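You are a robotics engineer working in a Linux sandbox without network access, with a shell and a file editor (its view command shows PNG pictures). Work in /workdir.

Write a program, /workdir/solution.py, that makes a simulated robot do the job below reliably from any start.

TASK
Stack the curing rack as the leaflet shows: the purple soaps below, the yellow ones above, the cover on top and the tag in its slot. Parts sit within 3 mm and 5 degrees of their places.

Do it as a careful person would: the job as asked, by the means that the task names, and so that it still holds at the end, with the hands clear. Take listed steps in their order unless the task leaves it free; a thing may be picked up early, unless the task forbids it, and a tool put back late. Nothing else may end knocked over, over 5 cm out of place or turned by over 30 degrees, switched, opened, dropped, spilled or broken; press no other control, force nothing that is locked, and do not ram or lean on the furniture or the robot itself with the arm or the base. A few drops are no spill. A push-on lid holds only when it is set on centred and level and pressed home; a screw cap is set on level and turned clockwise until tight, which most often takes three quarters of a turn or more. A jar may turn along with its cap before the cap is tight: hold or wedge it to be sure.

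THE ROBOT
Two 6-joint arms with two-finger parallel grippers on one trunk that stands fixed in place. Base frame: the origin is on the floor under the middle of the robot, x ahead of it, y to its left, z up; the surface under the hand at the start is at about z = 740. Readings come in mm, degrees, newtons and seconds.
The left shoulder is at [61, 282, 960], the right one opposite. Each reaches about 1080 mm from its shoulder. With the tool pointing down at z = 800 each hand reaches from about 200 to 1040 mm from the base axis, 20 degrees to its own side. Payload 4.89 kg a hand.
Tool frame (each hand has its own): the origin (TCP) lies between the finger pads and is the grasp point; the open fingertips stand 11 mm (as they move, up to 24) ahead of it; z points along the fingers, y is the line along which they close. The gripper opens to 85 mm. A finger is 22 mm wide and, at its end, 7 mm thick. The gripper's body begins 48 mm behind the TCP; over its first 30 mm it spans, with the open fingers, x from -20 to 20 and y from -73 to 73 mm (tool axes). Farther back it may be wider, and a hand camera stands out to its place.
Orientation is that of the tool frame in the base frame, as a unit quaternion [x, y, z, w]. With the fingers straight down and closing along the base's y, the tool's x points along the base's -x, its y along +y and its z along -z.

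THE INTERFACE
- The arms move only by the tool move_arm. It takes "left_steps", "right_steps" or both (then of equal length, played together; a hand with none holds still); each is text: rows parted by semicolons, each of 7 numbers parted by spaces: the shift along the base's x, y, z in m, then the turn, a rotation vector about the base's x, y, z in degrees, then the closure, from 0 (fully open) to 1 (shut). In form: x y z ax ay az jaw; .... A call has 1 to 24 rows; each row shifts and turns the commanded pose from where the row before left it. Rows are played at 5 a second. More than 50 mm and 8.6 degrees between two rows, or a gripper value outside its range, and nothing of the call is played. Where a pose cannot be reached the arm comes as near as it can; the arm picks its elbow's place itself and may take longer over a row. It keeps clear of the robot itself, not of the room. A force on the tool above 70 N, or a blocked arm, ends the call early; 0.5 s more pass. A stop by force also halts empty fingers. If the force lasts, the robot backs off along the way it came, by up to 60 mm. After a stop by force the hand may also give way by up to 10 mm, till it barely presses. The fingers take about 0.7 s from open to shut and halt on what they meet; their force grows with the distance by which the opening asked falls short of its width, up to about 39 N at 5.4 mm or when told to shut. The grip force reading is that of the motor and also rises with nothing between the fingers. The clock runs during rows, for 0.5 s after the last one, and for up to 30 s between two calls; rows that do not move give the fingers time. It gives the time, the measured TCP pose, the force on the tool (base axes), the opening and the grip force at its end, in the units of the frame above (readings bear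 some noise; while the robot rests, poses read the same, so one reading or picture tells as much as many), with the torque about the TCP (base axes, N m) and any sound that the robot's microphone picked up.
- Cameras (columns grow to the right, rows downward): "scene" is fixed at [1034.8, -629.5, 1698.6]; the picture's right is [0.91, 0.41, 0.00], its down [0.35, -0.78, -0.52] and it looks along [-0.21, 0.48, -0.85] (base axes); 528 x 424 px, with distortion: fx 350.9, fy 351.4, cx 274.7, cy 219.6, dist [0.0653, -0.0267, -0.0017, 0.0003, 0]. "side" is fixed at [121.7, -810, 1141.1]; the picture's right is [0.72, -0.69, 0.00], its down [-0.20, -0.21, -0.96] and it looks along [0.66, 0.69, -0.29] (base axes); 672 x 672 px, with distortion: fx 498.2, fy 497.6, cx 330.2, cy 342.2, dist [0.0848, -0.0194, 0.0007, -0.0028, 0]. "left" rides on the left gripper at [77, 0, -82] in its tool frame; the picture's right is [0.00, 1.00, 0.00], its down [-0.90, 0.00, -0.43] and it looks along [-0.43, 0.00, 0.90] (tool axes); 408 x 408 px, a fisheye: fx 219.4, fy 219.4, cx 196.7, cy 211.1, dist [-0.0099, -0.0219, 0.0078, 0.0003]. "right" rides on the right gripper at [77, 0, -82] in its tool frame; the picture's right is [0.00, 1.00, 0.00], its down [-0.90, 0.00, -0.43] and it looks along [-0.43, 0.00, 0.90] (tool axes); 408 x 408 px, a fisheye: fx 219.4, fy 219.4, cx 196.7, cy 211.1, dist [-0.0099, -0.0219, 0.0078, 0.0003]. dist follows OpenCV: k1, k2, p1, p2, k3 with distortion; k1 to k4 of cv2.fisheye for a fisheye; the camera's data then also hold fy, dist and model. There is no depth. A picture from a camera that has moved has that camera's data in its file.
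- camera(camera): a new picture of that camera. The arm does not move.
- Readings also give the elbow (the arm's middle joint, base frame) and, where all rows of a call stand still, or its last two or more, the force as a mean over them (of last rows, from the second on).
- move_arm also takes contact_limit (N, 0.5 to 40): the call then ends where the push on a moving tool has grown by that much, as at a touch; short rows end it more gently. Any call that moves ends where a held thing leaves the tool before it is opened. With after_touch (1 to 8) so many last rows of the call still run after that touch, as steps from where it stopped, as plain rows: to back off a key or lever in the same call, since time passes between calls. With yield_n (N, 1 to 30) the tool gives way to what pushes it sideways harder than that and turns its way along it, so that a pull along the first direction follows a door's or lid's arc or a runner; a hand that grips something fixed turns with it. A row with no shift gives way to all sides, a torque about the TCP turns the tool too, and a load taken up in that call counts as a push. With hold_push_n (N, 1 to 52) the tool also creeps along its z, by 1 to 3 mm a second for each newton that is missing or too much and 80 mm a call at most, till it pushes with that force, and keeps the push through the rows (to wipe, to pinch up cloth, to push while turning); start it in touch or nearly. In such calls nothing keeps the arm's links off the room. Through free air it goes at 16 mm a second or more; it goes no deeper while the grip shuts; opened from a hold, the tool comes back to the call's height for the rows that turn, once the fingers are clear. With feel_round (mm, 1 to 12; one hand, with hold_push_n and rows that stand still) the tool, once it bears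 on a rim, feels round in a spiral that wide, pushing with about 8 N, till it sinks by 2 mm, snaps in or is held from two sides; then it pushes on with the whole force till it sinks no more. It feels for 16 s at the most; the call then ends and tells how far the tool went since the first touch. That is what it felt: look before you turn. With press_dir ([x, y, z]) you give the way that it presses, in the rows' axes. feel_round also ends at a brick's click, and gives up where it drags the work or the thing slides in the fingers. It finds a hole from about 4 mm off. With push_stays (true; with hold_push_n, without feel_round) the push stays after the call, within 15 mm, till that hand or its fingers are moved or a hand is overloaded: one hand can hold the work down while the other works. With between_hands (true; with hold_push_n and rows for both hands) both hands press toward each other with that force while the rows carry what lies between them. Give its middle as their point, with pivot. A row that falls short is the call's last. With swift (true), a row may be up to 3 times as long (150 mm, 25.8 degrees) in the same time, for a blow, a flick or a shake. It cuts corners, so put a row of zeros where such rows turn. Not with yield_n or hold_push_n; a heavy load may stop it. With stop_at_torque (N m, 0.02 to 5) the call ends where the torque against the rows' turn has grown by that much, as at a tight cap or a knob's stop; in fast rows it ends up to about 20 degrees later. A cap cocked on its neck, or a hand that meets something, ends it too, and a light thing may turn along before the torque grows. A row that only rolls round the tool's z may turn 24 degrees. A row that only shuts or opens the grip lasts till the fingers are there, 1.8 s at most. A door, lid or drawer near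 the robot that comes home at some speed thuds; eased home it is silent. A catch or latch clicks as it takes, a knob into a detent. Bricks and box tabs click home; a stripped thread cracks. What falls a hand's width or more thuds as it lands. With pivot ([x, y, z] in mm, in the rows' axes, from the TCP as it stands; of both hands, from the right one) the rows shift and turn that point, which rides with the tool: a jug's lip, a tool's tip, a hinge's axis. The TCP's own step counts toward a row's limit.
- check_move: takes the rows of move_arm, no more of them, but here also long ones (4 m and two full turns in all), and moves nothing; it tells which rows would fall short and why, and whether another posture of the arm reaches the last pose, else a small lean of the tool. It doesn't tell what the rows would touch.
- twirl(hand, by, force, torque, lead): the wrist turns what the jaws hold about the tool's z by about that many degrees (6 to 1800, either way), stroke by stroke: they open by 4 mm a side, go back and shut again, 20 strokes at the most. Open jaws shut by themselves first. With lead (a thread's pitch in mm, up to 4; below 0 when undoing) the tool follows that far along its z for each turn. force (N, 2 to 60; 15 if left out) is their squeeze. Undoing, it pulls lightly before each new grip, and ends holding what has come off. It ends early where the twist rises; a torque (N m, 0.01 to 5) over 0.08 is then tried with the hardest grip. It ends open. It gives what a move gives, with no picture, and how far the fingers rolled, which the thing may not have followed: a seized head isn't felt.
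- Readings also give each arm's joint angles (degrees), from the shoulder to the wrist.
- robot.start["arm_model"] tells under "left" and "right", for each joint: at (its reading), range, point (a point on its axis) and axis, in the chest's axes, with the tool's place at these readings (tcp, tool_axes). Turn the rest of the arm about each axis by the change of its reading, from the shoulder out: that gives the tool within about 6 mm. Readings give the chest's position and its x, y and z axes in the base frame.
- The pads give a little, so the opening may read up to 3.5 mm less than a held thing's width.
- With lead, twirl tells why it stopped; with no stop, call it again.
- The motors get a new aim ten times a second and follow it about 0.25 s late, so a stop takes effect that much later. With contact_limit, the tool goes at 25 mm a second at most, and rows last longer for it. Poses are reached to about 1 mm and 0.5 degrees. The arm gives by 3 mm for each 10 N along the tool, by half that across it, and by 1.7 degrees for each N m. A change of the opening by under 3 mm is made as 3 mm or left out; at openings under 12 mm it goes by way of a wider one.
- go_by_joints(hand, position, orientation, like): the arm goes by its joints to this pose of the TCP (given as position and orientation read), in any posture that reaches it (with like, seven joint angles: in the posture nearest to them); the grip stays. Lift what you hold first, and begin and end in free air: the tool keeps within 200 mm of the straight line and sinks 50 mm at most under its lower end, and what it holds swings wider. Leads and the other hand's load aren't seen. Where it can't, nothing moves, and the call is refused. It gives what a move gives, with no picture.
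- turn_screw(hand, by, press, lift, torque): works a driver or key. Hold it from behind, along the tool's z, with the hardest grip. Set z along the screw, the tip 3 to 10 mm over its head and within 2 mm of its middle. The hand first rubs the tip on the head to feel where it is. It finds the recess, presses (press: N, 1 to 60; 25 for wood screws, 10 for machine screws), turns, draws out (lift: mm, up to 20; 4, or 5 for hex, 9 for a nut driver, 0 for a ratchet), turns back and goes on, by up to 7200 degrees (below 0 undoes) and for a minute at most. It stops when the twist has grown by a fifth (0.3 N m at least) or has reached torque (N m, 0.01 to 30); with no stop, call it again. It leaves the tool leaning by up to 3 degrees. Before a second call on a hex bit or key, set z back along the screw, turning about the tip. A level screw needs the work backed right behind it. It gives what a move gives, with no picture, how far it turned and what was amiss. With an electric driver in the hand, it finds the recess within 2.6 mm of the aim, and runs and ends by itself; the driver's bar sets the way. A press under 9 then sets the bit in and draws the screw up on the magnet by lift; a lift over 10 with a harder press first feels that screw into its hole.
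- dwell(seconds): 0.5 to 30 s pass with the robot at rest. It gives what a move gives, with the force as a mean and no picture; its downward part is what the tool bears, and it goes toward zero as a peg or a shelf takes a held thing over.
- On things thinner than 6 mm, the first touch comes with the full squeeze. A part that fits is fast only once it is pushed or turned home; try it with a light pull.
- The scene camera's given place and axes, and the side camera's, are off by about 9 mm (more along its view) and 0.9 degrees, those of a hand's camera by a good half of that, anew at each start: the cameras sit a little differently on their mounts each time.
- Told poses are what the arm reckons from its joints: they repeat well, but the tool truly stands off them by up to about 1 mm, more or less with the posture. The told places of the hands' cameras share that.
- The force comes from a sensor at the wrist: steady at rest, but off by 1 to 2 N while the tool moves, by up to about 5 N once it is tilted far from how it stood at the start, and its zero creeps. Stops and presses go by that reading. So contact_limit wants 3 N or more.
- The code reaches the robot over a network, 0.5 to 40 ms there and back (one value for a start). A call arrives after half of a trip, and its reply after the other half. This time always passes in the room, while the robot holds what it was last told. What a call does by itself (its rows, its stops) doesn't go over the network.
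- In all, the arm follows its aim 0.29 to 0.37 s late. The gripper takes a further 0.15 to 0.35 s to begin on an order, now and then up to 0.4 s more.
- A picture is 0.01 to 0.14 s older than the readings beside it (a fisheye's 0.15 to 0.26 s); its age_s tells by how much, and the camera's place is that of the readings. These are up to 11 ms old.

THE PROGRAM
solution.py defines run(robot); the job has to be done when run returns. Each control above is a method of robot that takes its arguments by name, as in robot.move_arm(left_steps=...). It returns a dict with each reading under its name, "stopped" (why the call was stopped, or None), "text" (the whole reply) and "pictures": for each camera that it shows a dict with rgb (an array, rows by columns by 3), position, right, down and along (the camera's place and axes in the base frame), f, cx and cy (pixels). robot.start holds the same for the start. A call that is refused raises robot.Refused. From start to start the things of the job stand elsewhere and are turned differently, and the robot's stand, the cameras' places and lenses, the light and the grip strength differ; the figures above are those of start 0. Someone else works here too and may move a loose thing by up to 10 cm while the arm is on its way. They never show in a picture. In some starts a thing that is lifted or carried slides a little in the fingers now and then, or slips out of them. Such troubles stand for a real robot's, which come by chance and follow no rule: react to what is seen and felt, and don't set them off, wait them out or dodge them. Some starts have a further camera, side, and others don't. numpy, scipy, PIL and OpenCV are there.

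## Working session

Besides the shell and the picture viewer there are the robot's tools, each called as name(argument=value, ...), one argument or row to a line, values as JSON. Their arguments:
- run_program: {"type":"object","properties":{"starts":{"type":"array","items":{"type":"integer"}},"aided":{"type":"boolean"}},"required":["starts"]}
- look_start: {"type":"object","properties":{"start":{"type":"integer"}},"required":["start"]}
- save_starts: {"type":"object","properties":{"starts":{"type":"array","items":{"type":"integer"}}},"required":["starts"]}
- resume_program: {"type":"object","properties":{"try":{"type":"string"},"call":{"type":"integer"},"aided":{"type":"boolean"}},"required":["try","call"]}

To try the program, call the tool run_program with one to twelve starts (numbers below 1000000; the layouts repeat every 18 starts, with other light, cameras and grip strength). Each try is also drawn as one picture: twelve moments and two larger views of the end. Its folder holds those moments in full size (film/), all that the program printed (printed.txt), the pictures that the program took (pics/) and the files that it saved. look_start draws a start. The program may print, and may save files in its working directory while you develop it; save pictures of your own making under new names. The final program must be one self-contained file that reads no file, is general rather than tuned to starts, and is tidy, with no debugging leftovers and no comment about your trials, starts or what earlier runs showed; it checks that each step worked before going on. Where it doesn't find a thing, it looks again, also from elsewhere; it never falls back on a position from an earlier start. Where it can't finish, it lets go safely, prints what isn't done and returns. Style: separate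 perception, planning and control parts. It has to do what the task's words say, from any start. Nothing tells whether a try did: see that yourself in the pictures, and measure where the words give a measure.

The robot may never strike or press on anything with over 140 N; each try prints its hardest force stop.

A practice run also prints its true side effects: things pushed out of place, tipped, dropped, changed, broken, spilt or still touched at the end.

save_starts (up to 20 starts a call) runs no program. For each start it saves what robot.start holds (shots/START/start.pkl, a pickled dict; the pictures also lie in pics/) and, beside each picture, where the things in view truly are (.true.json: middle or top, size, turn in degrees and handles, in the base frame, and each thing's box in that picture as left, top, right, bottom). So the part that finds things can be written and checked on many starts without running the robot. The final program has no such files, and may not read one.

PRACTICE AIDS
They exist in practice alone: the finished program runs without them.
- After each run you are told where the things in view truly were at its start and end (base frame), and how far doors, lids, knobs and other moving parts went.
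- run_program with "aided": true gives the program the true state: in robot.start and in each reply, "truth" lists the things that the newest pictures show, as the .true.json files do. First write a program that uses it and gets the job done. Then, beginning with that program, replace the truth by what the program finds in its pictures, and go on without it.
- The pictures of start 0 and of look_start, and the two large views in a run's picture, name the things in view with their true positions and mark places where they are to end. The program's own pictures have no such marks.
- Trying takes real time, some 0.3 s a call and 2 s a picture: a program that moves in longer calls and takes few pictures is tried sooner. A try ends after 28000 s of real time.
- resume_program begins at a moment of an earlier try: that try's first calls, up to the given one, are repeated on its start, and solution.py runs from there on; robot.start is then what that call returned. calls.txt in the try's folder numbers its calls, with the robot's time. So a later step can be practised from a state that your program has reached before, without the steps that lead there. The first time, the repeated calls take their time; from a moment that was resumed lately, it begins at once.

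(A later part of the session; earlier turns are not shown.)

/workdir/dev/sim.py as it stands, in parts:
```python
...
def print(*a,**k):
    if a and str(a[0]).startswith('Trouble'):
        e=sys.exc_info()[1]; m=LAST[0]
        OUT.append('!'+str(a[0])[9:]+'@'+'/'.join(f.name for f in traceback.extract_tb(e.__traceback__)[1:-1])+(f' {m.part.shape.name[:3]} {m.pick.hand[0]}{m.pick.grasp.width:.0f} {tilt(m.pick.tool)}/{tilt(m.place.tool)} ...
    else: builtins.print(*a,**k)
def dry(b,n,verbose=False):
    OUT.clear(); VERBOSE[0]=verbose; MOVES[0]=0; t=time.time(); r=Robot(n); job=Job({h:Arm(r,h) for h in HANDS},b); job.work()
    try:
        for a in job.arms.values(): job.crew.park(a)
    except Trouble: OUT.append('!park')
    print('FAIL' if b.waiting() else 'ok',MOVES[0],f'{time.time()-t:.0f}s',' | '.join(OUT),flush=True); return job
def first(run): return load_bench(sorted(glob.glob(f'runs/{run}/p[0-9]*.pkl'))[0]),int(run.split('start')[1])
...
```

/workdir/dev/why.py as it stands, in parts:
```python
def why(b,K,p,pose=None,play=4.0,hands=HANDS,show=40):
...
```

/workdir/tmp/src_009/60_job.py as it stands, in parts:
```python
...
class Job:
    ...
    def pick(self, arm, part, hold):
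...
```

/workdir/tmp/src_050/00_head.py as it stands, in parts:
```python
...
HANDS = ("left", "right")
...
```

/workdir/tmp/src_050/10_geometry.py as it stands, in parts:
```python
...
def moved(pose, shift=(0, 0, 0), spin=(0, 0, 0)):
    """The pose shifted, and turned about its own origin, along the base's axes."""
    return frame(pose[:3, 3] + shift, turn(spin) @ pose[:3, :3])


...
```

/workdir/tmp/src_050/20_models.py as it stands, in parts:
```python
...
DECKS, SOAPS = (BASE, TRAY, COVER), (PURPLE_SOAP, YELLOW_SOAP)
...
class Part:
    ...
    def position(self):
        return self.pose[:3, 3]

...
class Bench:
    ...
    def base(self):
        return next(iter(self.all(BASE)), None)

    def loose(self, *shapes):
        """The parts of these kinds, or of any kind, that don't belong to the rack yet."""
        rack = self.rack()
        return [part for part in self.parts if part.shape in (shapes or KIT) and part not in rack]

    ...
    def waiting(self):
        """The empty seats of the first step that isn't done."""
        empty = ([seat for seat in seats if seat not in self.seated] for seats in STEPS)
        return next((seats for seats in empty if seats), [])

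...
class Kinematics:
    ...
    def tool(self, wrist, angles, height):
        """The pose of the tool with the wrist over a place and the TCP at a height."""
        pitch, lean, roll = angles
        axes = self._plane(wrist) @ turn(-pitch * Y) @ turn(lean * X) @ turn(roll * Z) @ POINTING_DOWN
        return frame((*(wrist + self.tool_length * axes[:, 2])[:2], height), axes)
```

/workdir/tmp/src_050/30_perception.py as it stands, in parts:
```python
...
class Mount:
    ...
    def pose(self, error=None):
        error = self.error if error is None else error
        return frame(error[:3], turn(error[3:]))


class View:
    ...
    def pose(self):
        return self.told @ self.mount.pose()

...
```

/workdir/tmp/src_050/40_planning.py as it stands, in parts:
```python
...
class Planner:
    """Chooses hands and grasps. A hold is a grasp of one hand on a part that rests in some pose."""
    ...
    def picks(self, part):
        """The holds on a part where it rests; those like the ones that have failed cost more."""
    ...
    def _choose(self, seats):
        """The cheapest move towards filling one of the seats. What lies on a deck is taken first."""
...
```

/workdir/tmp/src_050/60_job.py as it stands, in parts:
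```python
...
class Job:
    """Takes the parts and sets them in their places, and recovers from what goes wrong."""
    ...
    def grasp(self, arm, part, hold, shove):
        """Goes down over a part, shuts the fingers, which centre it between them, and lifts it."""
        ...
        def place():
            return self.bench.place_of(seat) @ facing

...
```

```bash
cd /workdir && cat src/60_job.py; cat dev/sim.py; cat dev/why.py
```

```text
# ======================================================================================
# Control: looking round, taking and placing, and the job as a whole
# ======================================================================================

def locate_mat(robot, arms):
    """The mat's pose from the first pictures, else from new ones with the hands tilted this way and that."""
    pictures = robot.start["pictures"]
    views = [View(pictures[hand], arm.mount, arm.tool, wide=True) for hand, arm in arms.items() if hand in pictures]
    views += [View(picture, Mount(), wide=True) for name, picture in pictures.items() if name not in arms]
    for spin in (25 * X, -25 * X, -25 * Y, 25 * Y):
        pose = find_mat(views)
        if pose is not None:
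            return pose
        for arm in arms.values():
            home = arm.aim
            arm.slide(moved(home, spin=spin))
            views.append(arm.view())
            arm.slide(home)
    return find_mat(views)


class Lookout:
    """Takes the pictures that keep the belief about the bench true."""

    def __init__(self, crew):
        self.crew, self.bench = crew, crew.bench
        self.rounds = itertools.count()
        self.doubted = []

    def survey(self):
        """Views of the whole bench; each time they are taken from other places than the time before."""
        crew, mat, views = self.crew, self.bench.mat.pose, []
        height = max([290] + [part.top - mat[2, 3] + 170 for part in self.bench.parts])
        ys, rows = [((400, 240, 80, -80, -240, -400), ((-230, -90), (40, 60))),
                    ((460, 320, 160, 10, -160, -320, -480), ((-40, -130), (110, 160)))][next(self.rounds) % 2]
        stations = [((x, y, height), (aim, 0.95 * y, 0)) for n, y in enumerate(ys) for x, aim in rows[::(-1) ** n]]
        for arm in crew.arms.values():
            mine = [(apply(mat, eye), apply(mat, target)) for eye, target in stations
                    if crew.nearer(apply(mat, (0, eye[1], 0))) is arm]
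            if mine:
                crew.park(crew.other(arm))
            views += filter(None, (crew.look(arm, eye, target) for eye, target in mine))
        return views

    def calibrate(self, arm, base, views):
        """Looks at the base with the hand turned this way and that, to learn how its camera sits."""
        self.crew.park(self.crew.other(arm))
        more = []
        for twist in (-120, -75, -30, 15, 60, 105):
            eye = base.position + turn(twist * Z) @ (-70 if twist % 2 else -20, 0, 230)
            more += filter(None, [self.crew.look(arm, eye, base.position, twists=(twist, twist - 20, twist + 20))])
        own = best_views(base, more + [view for view in views if view.mount is arm.mount], 10)
        arm.mount.calibrated = len(own) > 4 and calibrate(arm.mount, Part(BASE, base.pose), own) > 0.6
        return more

    def get_acquainted(self):
        """Calibrates the hands' cameras and finds the kit; it looks again while anything is lacking."""
        bench = self.bench
        self.crew.make_room()
        for _ in range(3):
            views = self.survey()
            used = [arm for arm in self.crew.arms.values() if any(view.mount is arm.mount for view in views)]
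            raw = [arm for arm in used if not arm.mount.calibrated]
            if raw:
                bench.parts, bench.stands = [], []
                pose = find_base(bench.mat, views)
                for arm in raw if pose is not None else []:
                    views += self.calibrate(arm, Part(BASE, pose), views)
                follow_mat(bench, views)
            take_stock(bench, views)
            if not bench.lacking() and all(arm.mount.calibrated for arm in used):
                return

    def look_round(self):
        """Finds everything anew; it looks a second time, from elsewhere, if anything is lacking."""
        views = []
        for _ in range(2):
            views = self.survey() + views
            take_stock(self.bench, views)
            if not self.bench.lacking():
                return

    def follow(self, part, seen):
        if not seen.plausible:
            raise Trouble(f"the {part.shape.name} is not where it was")
        self.bench.shift(part, seen.pose)

    def check_part(self, part, view, doubt):
        """Measures where a loose part lies, which is known to within about so many mm."""
        self.follow(part, sight_near(part, view, self.bench.things(), doubt))

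    def check_rack(self, deck, view):
        """Measures where the rack stands, if the view shows enough of its top deck."""
        if len(visible_edges(deck, view, self.bench.things())[0]) > 90:
            self.follow(deck, sight(deck, [view], self.bench.things(), (2.5, 2.5, 0.5, 0.05, 0.05, 1)))

    def preview(self, arm, tool):
        """Measures the rack with the empty hand, from over the pose in which a deck will hide it."""
        self.crew.travel(arm, over_rack(self.crew.space(arm), self.bench, tool, 70))
        self.check_rack(self.bench.top_deck(), arm.view())

    def check_surroundings(self, view, without):
        """Makes sure that no loose thing near the hand has been moved."""
        for part in self.bench.loose():
            near = norm((part.position - view.tool[:3, 3])[:2]) < 220
            if near and part not in self.doubted + [without] and gone(part, [view], self.bench.things()):
                self.doubted.append(part)
                raise Trouble(f"a {part.shape.name} nearby has been moved")

    def check_load(self, arm, view):
        """Measures how the part lies in the hand. The tag held by its faces shows too little of itself for that."""
        part = arm.load
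        if arm.opening > 5:
            seen = sight_in_hand(part, view, self.bench.things())
            if seen.colour < 0.2:
                raise Trouble(f"the {part.shape.name} can't be made out in the hand")
            part.pose = seen.pose
            arm.carry(part)

    def check_seated(self, part, arm):
        """Makes sure that a part which has been let go sits where it should."""
        view = arm.view()
        seen = sight(part, [view], self.bench.things(), (2, 2, 2, 2, 2, 2))
        if seen.convincing and astray(part, seen.pose):
            part.pose = seen.pose
            raise Trouble(f"the {part.shape.name} sits off its place")
        if not seen.convincing and seen.colour < 0.5:
            raise Trouble(f"the {part.shape.name} did not stay in its place")

    def review(self, seats):
        """Looks at the rack from both sides of its front, and makes sure that these seats are still filled."""
        crew, base, views = self.crew, self.bench.base, []
        arm, top = crew.nearer(base.position), self.bench.top_deck().top - base.position[2]
        crew.park(crew.other(arm))
        for side in (1, -1, 0):
            eye, target = apply(base.pose, [(-170, 110 * side, top / 2 + 190), (0, 20 * side, top / 2 + 20)])
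            views += filter(None, [crew.look(arm, eye, target)] if len(views) < 2 else [])
        follow_rack(self.bench, views)
        for seat in review_seats(self.bench, views, seats):
            raise Trouble(f"the seat of {seat.name} is not filled as it should be")


class Job:
    """Takes the parts and sets them in their places, and recovers from what goes wrong."""

    TOUCH = 6.0
    PATIENCE = 6

    def __init__(self, arms, bench):
        self.arms, self.bench = arms, bench
        self.crew = Crew(arms, bench)
        self.lookout = Lookout(self.crew)
        self.origin, self.tried, self.reviewed = None, [], False

    def approach(self, arm, part, hold):
        """Brings the open hand over a part. False where it lies too far from the plan for that hold."""
        crew, planned = self.crew, part.pose

        def as_planned():
            distance, angle = misfit(part, planned)
            return distance < 4.5 and angle < 2.5

        if arm.opening < FULL_OPENING - 3:
            arm.set_opening(FULL_OPENING)
        crew.travel(arm, over_part(crew.space(arm), self.bench, part, hold.tool))
        view = arm.view()
        self.lookout.check_part(part, view, 4.0)
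        self.lookout.check_surroundings(view, part)
        if not as_planned():
            return False
        if hold.opening < arm.opening - 3:
            arm.set_opening(hold.opening)
        crew.travel(arm, clear_of(part, part.pose @ inverse(planned) @ hold.tool, 8))
        self.lookout.check_part(part, arm.view(), 2.0)
        return as_planned()

    def push_along(self, arm, part, width, shift):
        """Pushes a part with the open fingers that stand to both sides of it, and centres them on it again."""
        start, way, play = arm.aim, unit(shift), (arm.opening - width) / 2
        arm.slide(moved(start, shift + play * way), step=3, limit=self.TOUCH + 2)
        pushed = max(0.0, difference(start, arm.aim)[0] @ way - play) * way
        part.pose = moved(part.pose, pushed)
        self.crew.slide(arm, moved(start, pushed), step=3)

    def grasp(self, arm, part, hold, shove):
        """Goes down over a part, shuts the fingers, which centre it between them, and lifts it."""
        nominal = inverse(hold.tool) @ hold.pose
        goal, thin = part.pose @ inverse(nominal), lies_thin(part.shape, part.pose)
        self.crew.slide(arm, moved(goal, 3 * thin * Z), step=4, limit=self.TOUCH + 2)
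        if shove is not None:
            self.push_along(arm, part, hold.grasp.width, shove)
        if thin:
            arm.slide(moved(goal, -8 * Z), step=1, limit=self.TOUCH - 2)
            arm.slide(moved(arm.aim, (fingertip(arm.opening) - fingertip(hold.grasp.width)) * goal[:3, 2]))
        shift, spin = difference(nominal, inverse(arm.tool) @ part.pose)
        arm.set_opening(0)
        width = arm.opening
        if arm.shut or not -3.5 < width - hold.grasp.width < 2.5:
            arm.set_opening(hold.opening)
            raise Trouble(f"the fingers closed to {width} mm on the {part.shape.name}")
        arm.load, arm.grip = part, moved(nominal, shift * (1, 0, 1), spin * (0, 1, 0))
        self.origin = hold._replace(pose=arm.tool @ arm.grip)
        self.crew.slide(arm, lifted(arm.aim), step=5)

    def lower(self, arm, pose, depth, offsets, leeway):
        """Lowers the load till it touches, at each offset from a pose in turn. True once it has gone in."""
        for offset in offsets:
            above = arm.holding_at(pose, offset + (depth + 3) * Z)
            self.crew.slide(arm, above, step=3, limit=self.TOUCH + 2)
            arm.trim(above)
            if arm.slide(moved(arm.aim, -(depth + 12) * Z), step=1.5, limit=self.TOUCH) is None:
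                raise Trouble(f"the {arm.load.shape.name} meets nothing where it should come to rest")
            height = arm.load.position[2] - pose[2, 3]
            if height < leeway:
                return True
            self.crew.slide(arm, moved(arm.aim, (depth + 3 - height) * Z), step=3)
        return False

    def gauge(self, arm, pose, depth):
        """Touches the tag down on the rim beside its slot, to learn how far it has slid down in the fingers."""
        tag, above = arm.load, arm.holding_at(pose, SLOT_RIM * pose[:3, 0] + (depth + 18) * Z)
        self.crew.slide(arm, above, step=4, limit=self.TOUCH + 2)
        if arm.slide(moved(above, -24 * Z), step=1.5, limit=self.TOUCH) is None:
            raise Trouble("the tag meets nothing beside its slot")
        tag.pose = moved(tag.pose, (pose[2, 3] + depth - 0.5 - tag.position[2]) * Z)
        arm.carry(tag)
        self.crew.slide(arm, moved(arm.aim, 6 * Z), step=3)

    def release(self, arm, pose, opening):
        part = arm.load
        arm.carry(None)
        arm.set_opening(opening)
        part.pose = pose
        self.crew.slide(arm, clear_of(part, arm.aim, 20), step=6)

    def seat(self, arm, seat, facing, opening):
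        """Brings the load over its seat, lines it up by sight and feels it in."""
        crew, lookout, part, deck = self.crew, self.lookout, arm.load, self.bench.deck_of(seat)

        def place():
            return self.bench.place_of(seat) @ facing

        def look():
            view = arm.view()
            lookout.check_load(arm, view)
            if part.shape is not COVER:
                lookout.check_rack(deck, view)

        for offsets, leeway in probes(part.shape, place()):
            crew.travel(arm, over_rack(crew.space(arm), self.bench, arm.holding_at(place())))
            look()
            crew.travel(arm, arm.holding_at(place(), (seat.depth + 18) * Z))
            if part.shape is TAG:
                self.gauge(arm, place(), seat.depth)
            crew.slide(arm, arm.holding_at(place(), (seat.depth + 6) * Z), step=4, limit=self.TOUCH + 2)
            look()
            if self.lower(arm, place(), seat.depth, offsets, leeway):
                break
            crew.slide(arm, arm.holding_at(place(), (seat.depth + 18) * Z), step=4)
        else:
            raise Trouble(f"the {part.shape.name} does not go in")
        self.release(arm, place(), opening)
        lookout.check_seated(part, arm)
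        self.bench.seated[seat] = part

    def set_down(self, arm, pose, opening):
        """Sets the load down on the bench, or back into its holder, and lets go when it bears on something."""
        holder = any(norm(stand.position - pose[:3, 3]) < 10 for stand in self.bench.stands)
        depth, inside = HOLDER_DEPTH if holder else 0.0, False
        self.crew.travel(arm, arm.holding_at(pose, (depth + 30) * Z))
        with contextlib.suppress(Trouble):
            self.lookout.check_load(arm, arm.view())
            inside = holder and any(self.lower(arm, pose, depth, *probe) for probe in probes(arm.load.shape, pose)[1:])
        if not inside:
            arm.slide(arm.holding_at(pose, 12 * Z), step=4, limit=self.TOUCH)
            arm.slide(arm.holding_at(pose, -12 * Z), step=1.5, limit=self.TOUCH)
        self.release(arm, pose, opening)

    def step(self):
        """Makes one move towards filling the seats that are next."""
        seats = self.bench.waiting()
        if seats[0].shape in DECKS and not self.reviewed:
            self.lookout.review(self.bench.open_seats())
            self.reviewed = True
        kinematics = {hand: arm.kinematics for hand, arm in self.arms.items()}
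        usable = [hand for hand, arm in self.arms.items() if arm.mount.calibrated]
        planner = Planner(self.bench, kinematics, usable, self.tried)
        move = planner.next_move(seats) if self.bench.base else None
        if move is None:
            raise Trouble(f"no {seats[0].shape.name} can be brought to its place")
        arm = self.arms[move.pick.hand]
        self.crew.park(self.crew.other(arm))
        self.tried.append(move.pick)
        if move.seat and move.seat.shape in DECKS:
            self.lookout.preview(arm, move.place.tool)
        if self.approach(arm, move.part, move.pick):
            self.grasp(arm, move.part, move.pick, planner.shove(move.part, move.pick))
            facing = inverse(move.place.pose) @ move.place.tool @ inverse(move.pick.tool) @ move.pick.pose
            if move.seat:
                self.seat(arm, move.seat, facing, move.place.opening)
            else:
                self.set_down(arm, move.place.pose @ facing, move.place.opening)
        self.tried.pop()

    def free_hands(self):
        """Puts back what a hand still holds, and lifts the hands clear."""
        for arm in self.arms.values():
            if arm.load is not None and not arm.shut:
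                with contextlib.suppress(Trouble):
                    self.crew.withdraw(arm)
                    self.set_down(arm, self.origin.pose, self.origin.opening)
            if arm.load is not None and not arm.shut:
                with contextlib.suppress(Trouble):
                    arm.slide(moved(arm.aim, (BENCH_HEIGHT - arm.aim[2, 3]) * Z), step=3, limit=self.TOUCH)
                    self.release(arm, arm.load.pose, self.origin.opening)
            if arm.load is not None:
                self.bench.forget(arm.load)
                arm.carry(None)
            self.crew.withdraw(arm)
            if arm.opening < FULL_OPENING - 3:
                arm.set_opening(FULL_OPENING)

    def work(self):
        """Fills seat after seat, till all are filled or too many moves in a row have brought no progress."""
        prepare, most, futile = self.lookout.get_acquainted, 0, 0
        while self.bench.waiting() and futile < self.PATIENCE:
            try:
                if prepare:
                    prepare()
                    prepare = None
                if self.bench.waiting():
                    self.step()
                if not self.bench.waiting():
                    self.lookout.review(STEPS[0] + STEPS[-1])
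                futile += 0.25
            except Trouble as trouble:
                print(f"Trouble: {trouble}.")
                futile += 1
                self.free_hands()
                prepare, self.reviewed = prepare or self.lookout.look_round, False
            if len(self.bench.seated) > most:
                most, futile = len(self.bench.seated), 0
                self.lookout.doubted, self.tried, self.reviewed = [], [], False


def run(robot):
    arms = {hand: Arm(robot, hand) for hand in HANDS}
    empty = [seat for seats in STEPS for seat in seats]
    try:
        mat = locate_mat(robot, arms)
        if mat is None:
            raise Trouble("the mat with the kit is not in sight")
        job = Job(arms, Bench(mat))
        try:
            job.work()
        finally:
            empty = [seat for seat in empty if seat not in job.bench.seated]
        for arm in arms.values():
            job.crew.park(arm)
    except Trouble as trouble:
        print(f"Trouble: {trouble}.")
    print("Not done: " + ", ".join(seat.name for seat in empty) + "." if empty else "The rack is stacked.")
# kinematic dry run of the whole Job, without pictures
exec(open('dev/env.py').read())
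class Robot:
    Refused=RuntimeError
    def __init__(s,n): s.start=dict(start(n%18)); s.r=dict(s.start); s.r['stopped']=None; s.calls=0; s.width=None
    def move_arm(s,**k):
        s.calls+=1
        for h in HANDS:
            if h+'_steps' in k:
                T=toolpose(s.r,h)
                for row in k[h+'_steps'].split(';'):
                    v=np.array(row.split(),float); T=moved(T,v[:3]*1000,v[3:6])
                s.r[h+'_position']=T[:3,3]; s.r[h+'_orientation']=Rotation.from_matrix(T[:3,:3]).as_quat()
                s.r[h+'_grip_width']=s.width if v[6]==1 else 85.3-85.6*v[6]
        return dict(s.r)
Arm.view=lambda s: 1
for f in ('check_part','check_rack','check_surroundings','check_load','check_seated'): setattr(Lookout,f,lambda *a,**k: None)
def follow_rack(*a): pass
def review_seats(*a): return []
def take_stock(*a): pass
def _acq(s):
    s.survey()
    for a in s.crew.arms.values():
        a.mount.calibrated=any(s.crew.nearer(apply(s.bench.mat.pose,(0,y,0))) is a for y in (400,-400))
        if a.mount.calibrated:
            s.crew.park(s.crew.other(a)); base=s.bench.base; n=0
            for twist in (-120,-75,-30,15,60,105):
                n+=bool(s.crew.look(a,base.position+turn(twist*Z)@(-70 if twist%2 else -20,0,230),base.position,twists=(twist,twist-20,twist+20)))
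            if n<3: OUT.append(f'CAL{a.hand[0]}{n}')
Lookout.get_acquainted=_acq
_g=Job.grasp
def _grasp(s,arm,part,hold,shove): arm.robot.width=hold.grasp.width; shove is None or OUT.append(f"shove{norm(shove):.0f}"); _g(s,arm,part,hold,shove)
Job.grasp=_grasp
def _lo(s,arm,pose,depth,offsets,leeway): arm.slide(arm.holding_at(pose)); return True
Job.lower=_lo
Job.gauge=lambda *a: None
_sd=Job.release
def _rel(s,arm,pose,opening): arm.slide(arm.holding_at(pose)); _sd(s,arm,pose,opening)
Job.release=_rel
tilt=lambda T: round(np.degrees(np.arccos(min(1,-T[2,2]))))
OUT=[]; VERBOSE=[False]; MOVES=[0]; LAST=[None]
_nm=Planner.next_move
def _next(s,seats):
    m=_nm(s,seats); LAST[0]=m
    if s.barred: OUT.append(f'b{len(s.barred)}')
    if m:
        MOVES[0]+=1
        if VERBOSE[0] or m.part.shape is not seats[0].shape: OUT.append(f"{m.part.shape.name[:3]}{'' if m.seat else '>'} {m.pick.hand[0]}{m.pick.grasp.width:.0f} {tilt(m.pick.tool)}/{tilt(m.place.tool)}")
    return m
Planner.next_move=_next
import builtins,traceback
def print(*a,**k):
    if a and str(a[0]).startswith('Trouble'):
        e=sys.exc_info()[1]; m=LAST[0]
        OUT.append('!'+str(a[0])[9:]+'@'+'/'.join(f.name for f in traceback.extract_tb(e.__traceback__)[1:-1])+(f' {m.part.shape.name[:3]} {m.pick.hand[0]}{m.pick.grasp.width:.0f} {tilt(m.pick.tool)}/{tilt(m.place.tool)}' if m else ''))
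    else: builtins.print(*a,**k)
def dry(b,n,verbose=False):
    OUT.clear(); VERBOSE[0]=verbose; MOVES[0]=0; t=time.time(); r=Robot(n); job=Job({h:Arm(r,h) for h in HANDS},b); job.work()
    try:
        for a in job.arms.values(): job.crew.park(a)
    except Trouble: OUT.append('!park')
    print('FAIL' if b.waiting() else 'ok',MOVES[0],f'{time.time()-t:.0f}s',' | '.join(OUT),flush=True); return job
def first(run): return load_bench(sorted(glob.glob(f'runs/{run}/p[0-9]*.pkl'))[0]),int(run.split('start')[1])
def explain():
    _w=Space.way
    def way(self,start,goal,floor):
        r=_w(self,start,goal,floor)
        if r is None:
            k=self.kinematics
            for n,T in (('start',start),('goal',goal)):
                for rise in (0,30,90,200):
                    U=self.raised(T,T[2,3]+rise); gs=[Space(k,self.obstacles[i:i+1],self.hand,self.load).gap(U,20) for i in range(len(self.obstacles.half))]
                    print(' ',n,rise,U[:3,3].round(),U[:3,2],k.posture(U).angles.round(),round(k.posture(U).ease),round(min(gs),1),np.argmin(gs),'/',len(gs),self.obstacles.middle[np.argmin(gs)].round())
            print(OUT[-3:]); traceback.print_stack(limit=5); sys.exit()
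        return r
    Space.way=way
if __name__=='__main__':
    if '-x' in sys.argv: explain()
    for run in [a for a in sys.argv[1:] if a[0]!='-']:
        print(run,end=' '); dry(*first(run),'-v' in sys.argv)
def why(b,K,p,pose=None,play=4.0,hands=HANDS,show=40):
    pose=p.pose if pose is None else pose
    obs=b.obstacles(without=[p]); names=['mat','bench','shelf','board','leaflet']+[q.shape.name for q in b.things([p]) for _ in q.shape.hull.half]
    rows=[]
    for g in grasps_of(p.shape):
        for al in p.shape.alike:
            T=pose@al@g.pose
            if not(T[2,2]<-0.35 and abs(T[2,1])<0.45): continue
            for h in hands:
                k=K[h]; po=k.posture(T)
                if po.ease<2: continue
                parts={'hand':gripper(round(g.width),round(clear_opening(g,play))).at(T),'links':k.links(T,po).grown(12)}
                worst=min((parts[n][j:j+1].gap(obs[i:i+1],10),n,j,names[i]) for n in parts for i in range(len(names)) if parts[n].gap(obs[i:i+1],10)<10 for j in range(len(parts[n].half))) if min(parts[n].gap(obs,10) for n in parts)<10 else (10,'','','')
                rows.append((worst[0],h,g.width,T[:3,2].round(2),po.angles.round(),round(po.ease),worst[1:]))
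    for r in sorted(rows,key=lambda r:-r[0])[:show]: print(round(r[0],1),*r[1:])
```

```bash
cd /workdir && cat dev/env.py; cat dev/build.sh; cat dev/gen.py; nproc; cat > dev/t77.py <<'EOF'
# the failing jittered dry run, explained
exec(open('dev/sim.py').read().split("if __name__")[0])
exec(open('dev/why.py').read())
b,n=first('037_start207'); d=np.random.default_rng(4)
for p in b.loose(*SOAPS): p.pose=moved(p.pose,d.normal(size=3)*(.6,.6,0),d.normal()*.5*Z)
Job.PATIENCE=2
job=dry(b,n,True)
K={h:a.kinematics for h,a in job.arms.items()}
builtins.print('mat',b.mat.position.round(),b.mat.pose[:3,0].round(2),'base',b.base.position.round())
for p in b.loose(): builtins.print(p.shape.name,p.position.round(),p.pose[:3,0].round(2),p.pose[:3,1].round(2))
pl=Planner(b,K,list(HANDS))
seats=b.waiting()
for p in b.loose(seats[0].shape):
    builtins.print(p.shape.name,p.position.round(),[(k,round(h.cost,1),h.grasp.width,h.opening,h.tool[:3,2].round(2)) for k,h in pl.picks(p).items()])
    why(b,K,p,play=2.0,show=12)
m=pl._choose(seats); builtins.print(m and (m.part.position,m.seat,m.pick.tool.round(2),m.place.tool.round(2)))
import pickle
EOF
time python3 dev/t77.py
```

```text
import sys,time,glob,pickle,json
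sys.path.insert(0,'dev')
for f in sorted(glob.glob('src/*.py')): exec(compile(open(f).read(),f,'exec'))
import geo0 as g
np.set_printoptions(suppress=True,precision=2,linewidth=170)
def start(n): return pickle.load(open(f'shots/{n}/start.pkl','rb'))
def truth(n):
    out={}
    for f in glob.glob(f'shots/{n}/pics/*.true.json'):
        for t in json.load(open(f))['things']: out[(t['name'],tuple(t['centre']))]=t
    return list(out.values())
def toolpose(s,h): return frame(s[h+'_position'],Rotation.from_quat(s[h+'_orientation']).as_matrix())
def start_views(s):
    out={}
    for c,p in s['pictures'].items():
        v=View(p,Mount(),toolpose(s,c) if c in HANDS else None,wide=True); v.rgb=p['rgb']; out[c]=v
    return out
def kit_frame(n):
    T=truth(n); P=np.array([t['centre'] for t in T if t['name']=='rack post'])
    d=np.linalg.svd(P[:,:2]-P[:,:2].mean(0))[2][0]; d=d*np.sign(d[1]); yaw=heading(d)-90
    b=[t for t in T if 'base' in t['name']][0]['centre']
    R=turn(yaw*Z); L=(P-b)@R; y0=L[:,1].max()-260 if np.sum(L[:,1]>0)==4 else L[:,1].min()+260
    return frame(np.array([b[0],b[1],749])+R@[L[:,0].mean()+124,y0,0],R)
def load_views(run,mounts=None,which=None):
    mounts=mounts or {h:Mount() for h in HANDS}; out=[]
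    for f in sorted(glob.glob(f'runs/{run}/v*.pkl')):
        n=int(f[-7:-4])
        if which is not None and n not in which: continue
        d=pickle.load(open(f,'rb')); v=View(d['picture'],mounts[d['hand']],d['tool'],d['opening']); v.rgb=d['picture']['rgb']; v.hand=d['hand']; v.n=n; v.d=d; out.append(v)
    return out,mounts
def draw(v,parts,others=None,scale=2,gain=1.5,crop=None):
    im=cv2.resize(np.clip(v.rgb[...,::-1]*gain,0,255).astype(np.uint8),None,fx=scale,fy=scale,interpolation=cv2.INTER_CUBIC)
    for p in parts:
        loc=visible_edges(p,v,others if others is not None else parts)[0]
        for u in v.project(apply(p.pose,loc)): cv2.circle(im,tuple(np.rint((u+.5)*scale-.5).astype(int)),0,(0,255,0),-1)
    if crop is not None:
        c=(v.project(crop[0][None])[0]*scale).astype(int); r=crop[1]*scale; im=cv2.copyMakeBorder(im,r,r,r,r,0)[c[1]:c[1]+2*r,c[0]:c[0]+2*r]
    return im
def compare(n,parts):
    errs=[]
    for t in truth(n%18):
        sh={'curing rack base':BASE,'rack post':POST,'fresh lavender soap':PURPLE_SOAP,'fresh lemongrass soap':YELLOW_SOAP}.get(t['name'])
        if sh is None: continue
        c=[p for p in parts if p.shape is sh]
        if not c: errs.append((sh.name,None)); continue
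        mid=lambda p: apply(p.pose,(-1,0,17)) if sh is BASE else p.position
        p=min(c,key=lambda p:norm(mid(p)-t['centre'])); errs.append((sh.name,mid(p)-t['centre']))
    return errs
def found(n):
    d=pickle.load(open(f'tmp/found{n}.pkl','rb')); M={h:Mount() for h in HANDS}
    for h in HANDS: M[h].error=d['mounts'][h]
    S={s.name:s for s in KIT}
    return d['mat'],[Part(S[a],p) for a,p in d['parts']],M
SH={s.name:s for s in (*KIT,TAG_HOLDER,POST_HOLDER)}
def load_sight(run,n,name):
    V,M=load_views(run,which=[n]); v=V[0]; v.mount.error=v.d['mount']
    d=pickle.load(open(glob.glob(f'runs/{run}/s{n:03d}_{name}*.pkl')[0],'rb'))
    return v,Part(SH[d['part'][0]],d['part'][1]),Part(SH[d['part'][0]],d['part'][2]),[Part(SH[a],p) for a,p in d['things']],d
def load_bench(path):
    d=pickle.load(open(path,'rb')); b=Bench(d['mat']); seats={s.name:s for ss in STEPS for s in ss}
    def clean(p): return frame(p[:3,3],Rotation.from_matrix(p[:3,:3]).as_matrix())
    for name,pose,seat in d['parts']:
        p=Part(SH[name],clean(pose)); b.parts.append(p)
        if seat: b.seated[seats[seat]]=p
    b.stands=[Part(SH[a],p) for a,p in d['stands']]; return b
def kin(n):
    s=start(n%18); chest=frame(s['chest position'],np.array(s['chest axes']).T)
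    return {h:Kinematics(s['arm_model'][h],chest) for h in HANDS}
def views_of(run,a,b):
    V,M=load_views(run,which=range(a,b+1))
    for v in V: v.mount.error=v.d['mount']
    return V
#!/bin/bash
cd /workdir; cat src/*.py > solution.py; [ "$1" = final ] || sed "s/@@INJECT@@/$(cat dev/inject.txt)/" dev/tail.py >> solution.py; python3 -c "import ast;ast.parse(open('solution.py').read())"; wc -l solution.py
exec(open('dev/sim.py').read().split("if __name__")[0])
def generate(seed):
    rng=np.random.default_rng(seed); u=rng.uniform; kind=seed%10
    if kind==0: mat,n=frame((588+u(-20,20),474+u(-20,20),749),turn(u(40,48)*Z)),2
    else: mat,n=frame((rng.choice([760,810,860])+u(-3,3),u(-70,40),749),turn(u(-2.5,2.5)*Z)),int(rng.choice([0,1,3,4,5,6,7,8]))
    b=Bench(mat)
    def add(shape,x,y,yaw,stance=0,z=0,force=False):
        pose=frame((x,y,z),turn(yaw*Z))@shape.stances[stance]
        if shape in SOAPS and stance:
            for ax,d in ((0,-X),(1,Y),(1,-Y)):
                if pose[:3,3]@d>MAT_HALF[ax]:
                    over=(shape.hull.at(pose).corners()@d).max()-MAT_HALF[ax]; piv=frame(d*MAT_HALF[ax])
                    pose=piv@frame(rotation=turn(np.degrees(np.arcsin(9/over))*np.cross(Z,d)))@inverse(piv)@pose; break
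        p=Part(shape,mat@pose)
        if not force and p.hull().gap(b.obstacles()[2:],10)<u(0.5,8): return None
        b.parts.append(p); return p
    add(TAG,-135,0,0,force=True)
    for y in (95,150,205,260):
        for s in (1,-1): add(POST,-130,s*y,0,force=True)
    b.stands=stands_of(b.parts)
    while not add(BASE,*((-5,0,0) if u()<.7 else (u(-25,5),u(-15,15),u(-10,10)))): pass
    flat=[]
    for shape,s in ((PURPLE_SOAP,1),(YELLOW_SOAP,-1)):
        for y in (180,240,300,360):
            if u()>.35 or not add(shape,-42,s*y,90*0+u(-4,4)): flat.append((shape,s))
    while not add(TRAY,*((98,295,0) if u()<.4 else (u(98,180),u(290,380),u(-35,35) if u()<.8 else u(60,120)))): pass
    while not add(COVER,*((98,-295,0) if u()<.4 else (u(98,170),-u(290,400),u(-35,35) if u()<.8 else u(60,120)))): pass
    for shape,s in flat:
        while not add(shape,u(-184,15),s*u(50,445),u(0,180),1): pass
    return b,n
if __name__=='__main__':
    if '-x' in sys.argv: explain()
    a=[int(v) for v in sys.argv[1:] if v[0]!='-']
    for seed in (range(*a) if len(a)>1 else a):
        b,n=generate(seed); print(seed,b.mat.position[:2].round(),end=' '); dry(b,n,'-v' in sys.argv)
2
FAIL 4 47s tag l2 7/0 | pur l26 0/0 | pur> l58 15/15 | pur l80 45/45 | b1 | !no purple soap can be brought to its place.@ | b1 | !no purple soap can be brought to its place.@
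mat [845. -27. 749.] [ 1.  0. -0.] base [838. -28. 749.]
tray [943. 266. 749.] [ 1.   -0.01  0.  ] [0.01 1.   0.  ]
cover [ 957. -375.  744.] [-0.96  0.28 -0.  ] [-0.28 -0.96 -0.03]
purple soap [821. 404. 762.] [-0.22  0.96 -0.19] [-0.02  0.19  0.98]
purple soap [754. 412. 760.] [-0.14  0.98 -0.15] [-0.01  0.15  0.99]
yellow soap [ 799. -207.  778.] [1.   0.04 0.  ] [-0.04  1.   -0.03]
yellow soap [ 745. -446.  762.] [-0.99  0.11  0.  ] [0. 0. 1.]
yellow soap [ 729. -359.  762.] [ 0.06  1.   -0.  ] [-0.  0.  1.]
yellow soap [ 800. -269.  778.] [ 1.   -0.05 -0.  ] [ 0.05  1.   -0.  ]
post [714.  68. 795.] [1. 0. 0.] [-0.  1.  0.]
post [714. 123. 795.] [ 1.  0. -0.] [-0.  1.  0.]
post [715. 232. 795.] [1. 0. 0.] [-0.  1. -0.]
post [ 712. -122.  795.] [ 1.  0. -0.] [-0.  1. -0.]
post [ 712. -177.  795.] [ 1.  0. -0.] [-0.  1. -0.]
post [715. 178. 795.] [1. 0. 0.] [-0.  1.  0.]
post [ 712. -287.  795.] [1. 0. 0.] [-0.  1. -0.]
post [ 712. -232.  795.] [ 1.  0. -0.] [-0.  1. -0.]
purple soap [821. 404. 762.] []
4.0 left 80.0 [ 0.58 -0.03 -0.82] [34. -9.  7.] 44 ('links', 2, 'shelf')
3.3 left 80.0 [ 0.58 -0.03 -0.82] [34. -9.  7.] 45 ('hand', 16, 'purple soap')
0.7 left 80.0 [ 0.58 -0.03 -0.82] [34. -9.  7.] 45 ('hand', 1, 'bench')
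-0.4 left 58.0 [-0.17  0.67 -0.72] [-18.  41. -65.] 21 ('hand', 12, 'purple soap')
-0.4 left 58.0 [-0.17  0.67 -0.72] [-18.  41. 115.] 21 ('hand', 13, 'purple soap')
-0.6 left 58.0 [-0.14  0.54 -0.83] [-11.  32. -71.] 25 ('hand', 12, 'purple soap')
-0.6 left 58.0 [-0.14  0.54 -0.83] [-11.  32. 109.] 25 ('hand', 13, 'purple soap')
-0.8 left 58.0 [-0.11  0.39 -0.92] [ -7.  23. -76.] 28 ('hand', 12, 'purple soap')
-0.8 left 58.0 [-0.11  0.39 -0.92] [ -7.  23. 104.] 28 ('hand', 13, 'purple soap')
-0.8 left 58.0 [-0.17  0.67 -0.72] [-18.  41. -66.] 21 ('hand', 12, 'purple soap')
-0.8 left 58.0 [-0.17  0.67 -0.72] [-18.  41. 114.] 21 ('hand', 13, 'purple soap')
-1.0 left 58.0 [-0.14  0.54 -0.83] [-11.  32. -71.] 26 ('hand', 12, 'purple soap')
purple soap [754. 412. 760.] [(('left', 182), np.float64(3.2), 80.0, 85.3, array([ 0.82,  0.03, -0.58]))]
6.5 left 80.0 [ 0.82  0.03 -0.58] [ 54. -10.   3.] 26 ('hand', 30, 'bench')
4.0 left 80.0 [ 0.71 -0.   -0.71] [ 44. -10.   1.] 27 ('links', 2, 'shelf')
3.9 left 80.0 [ 0.71 -0.   -0.71] [ 44. -10.   1.] 28 ('links', 2, 'shelf')
2.2 left 80.0 [ 0.71 -0.   -0.71] [ 44. -10.   1.] 29 ('links', 2, 'shelf')
2.1 left 80.0 [ 0.71 -0.   -0.71] [ 44. -10.   1.] 30 ('links', 2, 'shelf')
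1.1 left 80.0 [ 0.82  0.03 -0.58] [ 54. -10.   3.] 27 ('hand', 30, 'bench')
0.5 left 80.0 [ 0.71 -0.   -0.71] [ 44. -10.   1.] 29 ('hand', 1, 'bench')
-0.0 left 80.0 [ 0.9   0.07 -0.43] [64. -9.  5.] 28 ('hand', 30, 'bench')
-1.6 left 80.0 [ 0.58 -0.04 -0.82] [ 34. -10.  -0.] 31 ('links', 2, 'shelf')
-1.8 left 80.0 [ 0.58 -0.04 -0.82] [ 34. -10.  -1.] 31 ('links', 2, 'shelf')
-1.9 left 80.0 [ 0.58 -0.04 -0.82] [ 34. -11.  -1.] 30 ('links', 2, 'shelf')
-2.3 left 58.0 [-0.09  0.59 -0.8 ] [ -9.  36. -75.] 26 ('hand', 13, 'purple soap')
(array([753.65, 412.01, 759.88]), Seat(name='purple soap 3', shape=<__main__.Shape object at 0x7f7fbb74d940>, deck=<__main__.Shape object at 0x7f7fbbf6bcb0>, place=(0, 24.1, np.float64(51.0)), depth=12.0), array([[ -0.56,  -0.14,   0.82, 726.15],
       [ -0.2 ,   0.98,   0.03, 409.69],
       [ -0.8 ,  -0.15,  -0.58, 771.  ],
       [  0.  ,   0.  ,   0.  ,   1.  ]]), array([[ -0.01,  -1.  ,  -0.  , 838.64],
       [ -0.82,   0.01,  -0.57,   7.05],
       [  0.57,   0.  ,  -0.82, 827.64],
       [  0.  ,   0.  ,   0.  ,   1.  ]]))
real	0m53.524s
user	0m53.606s
sys	0m0.068s
```

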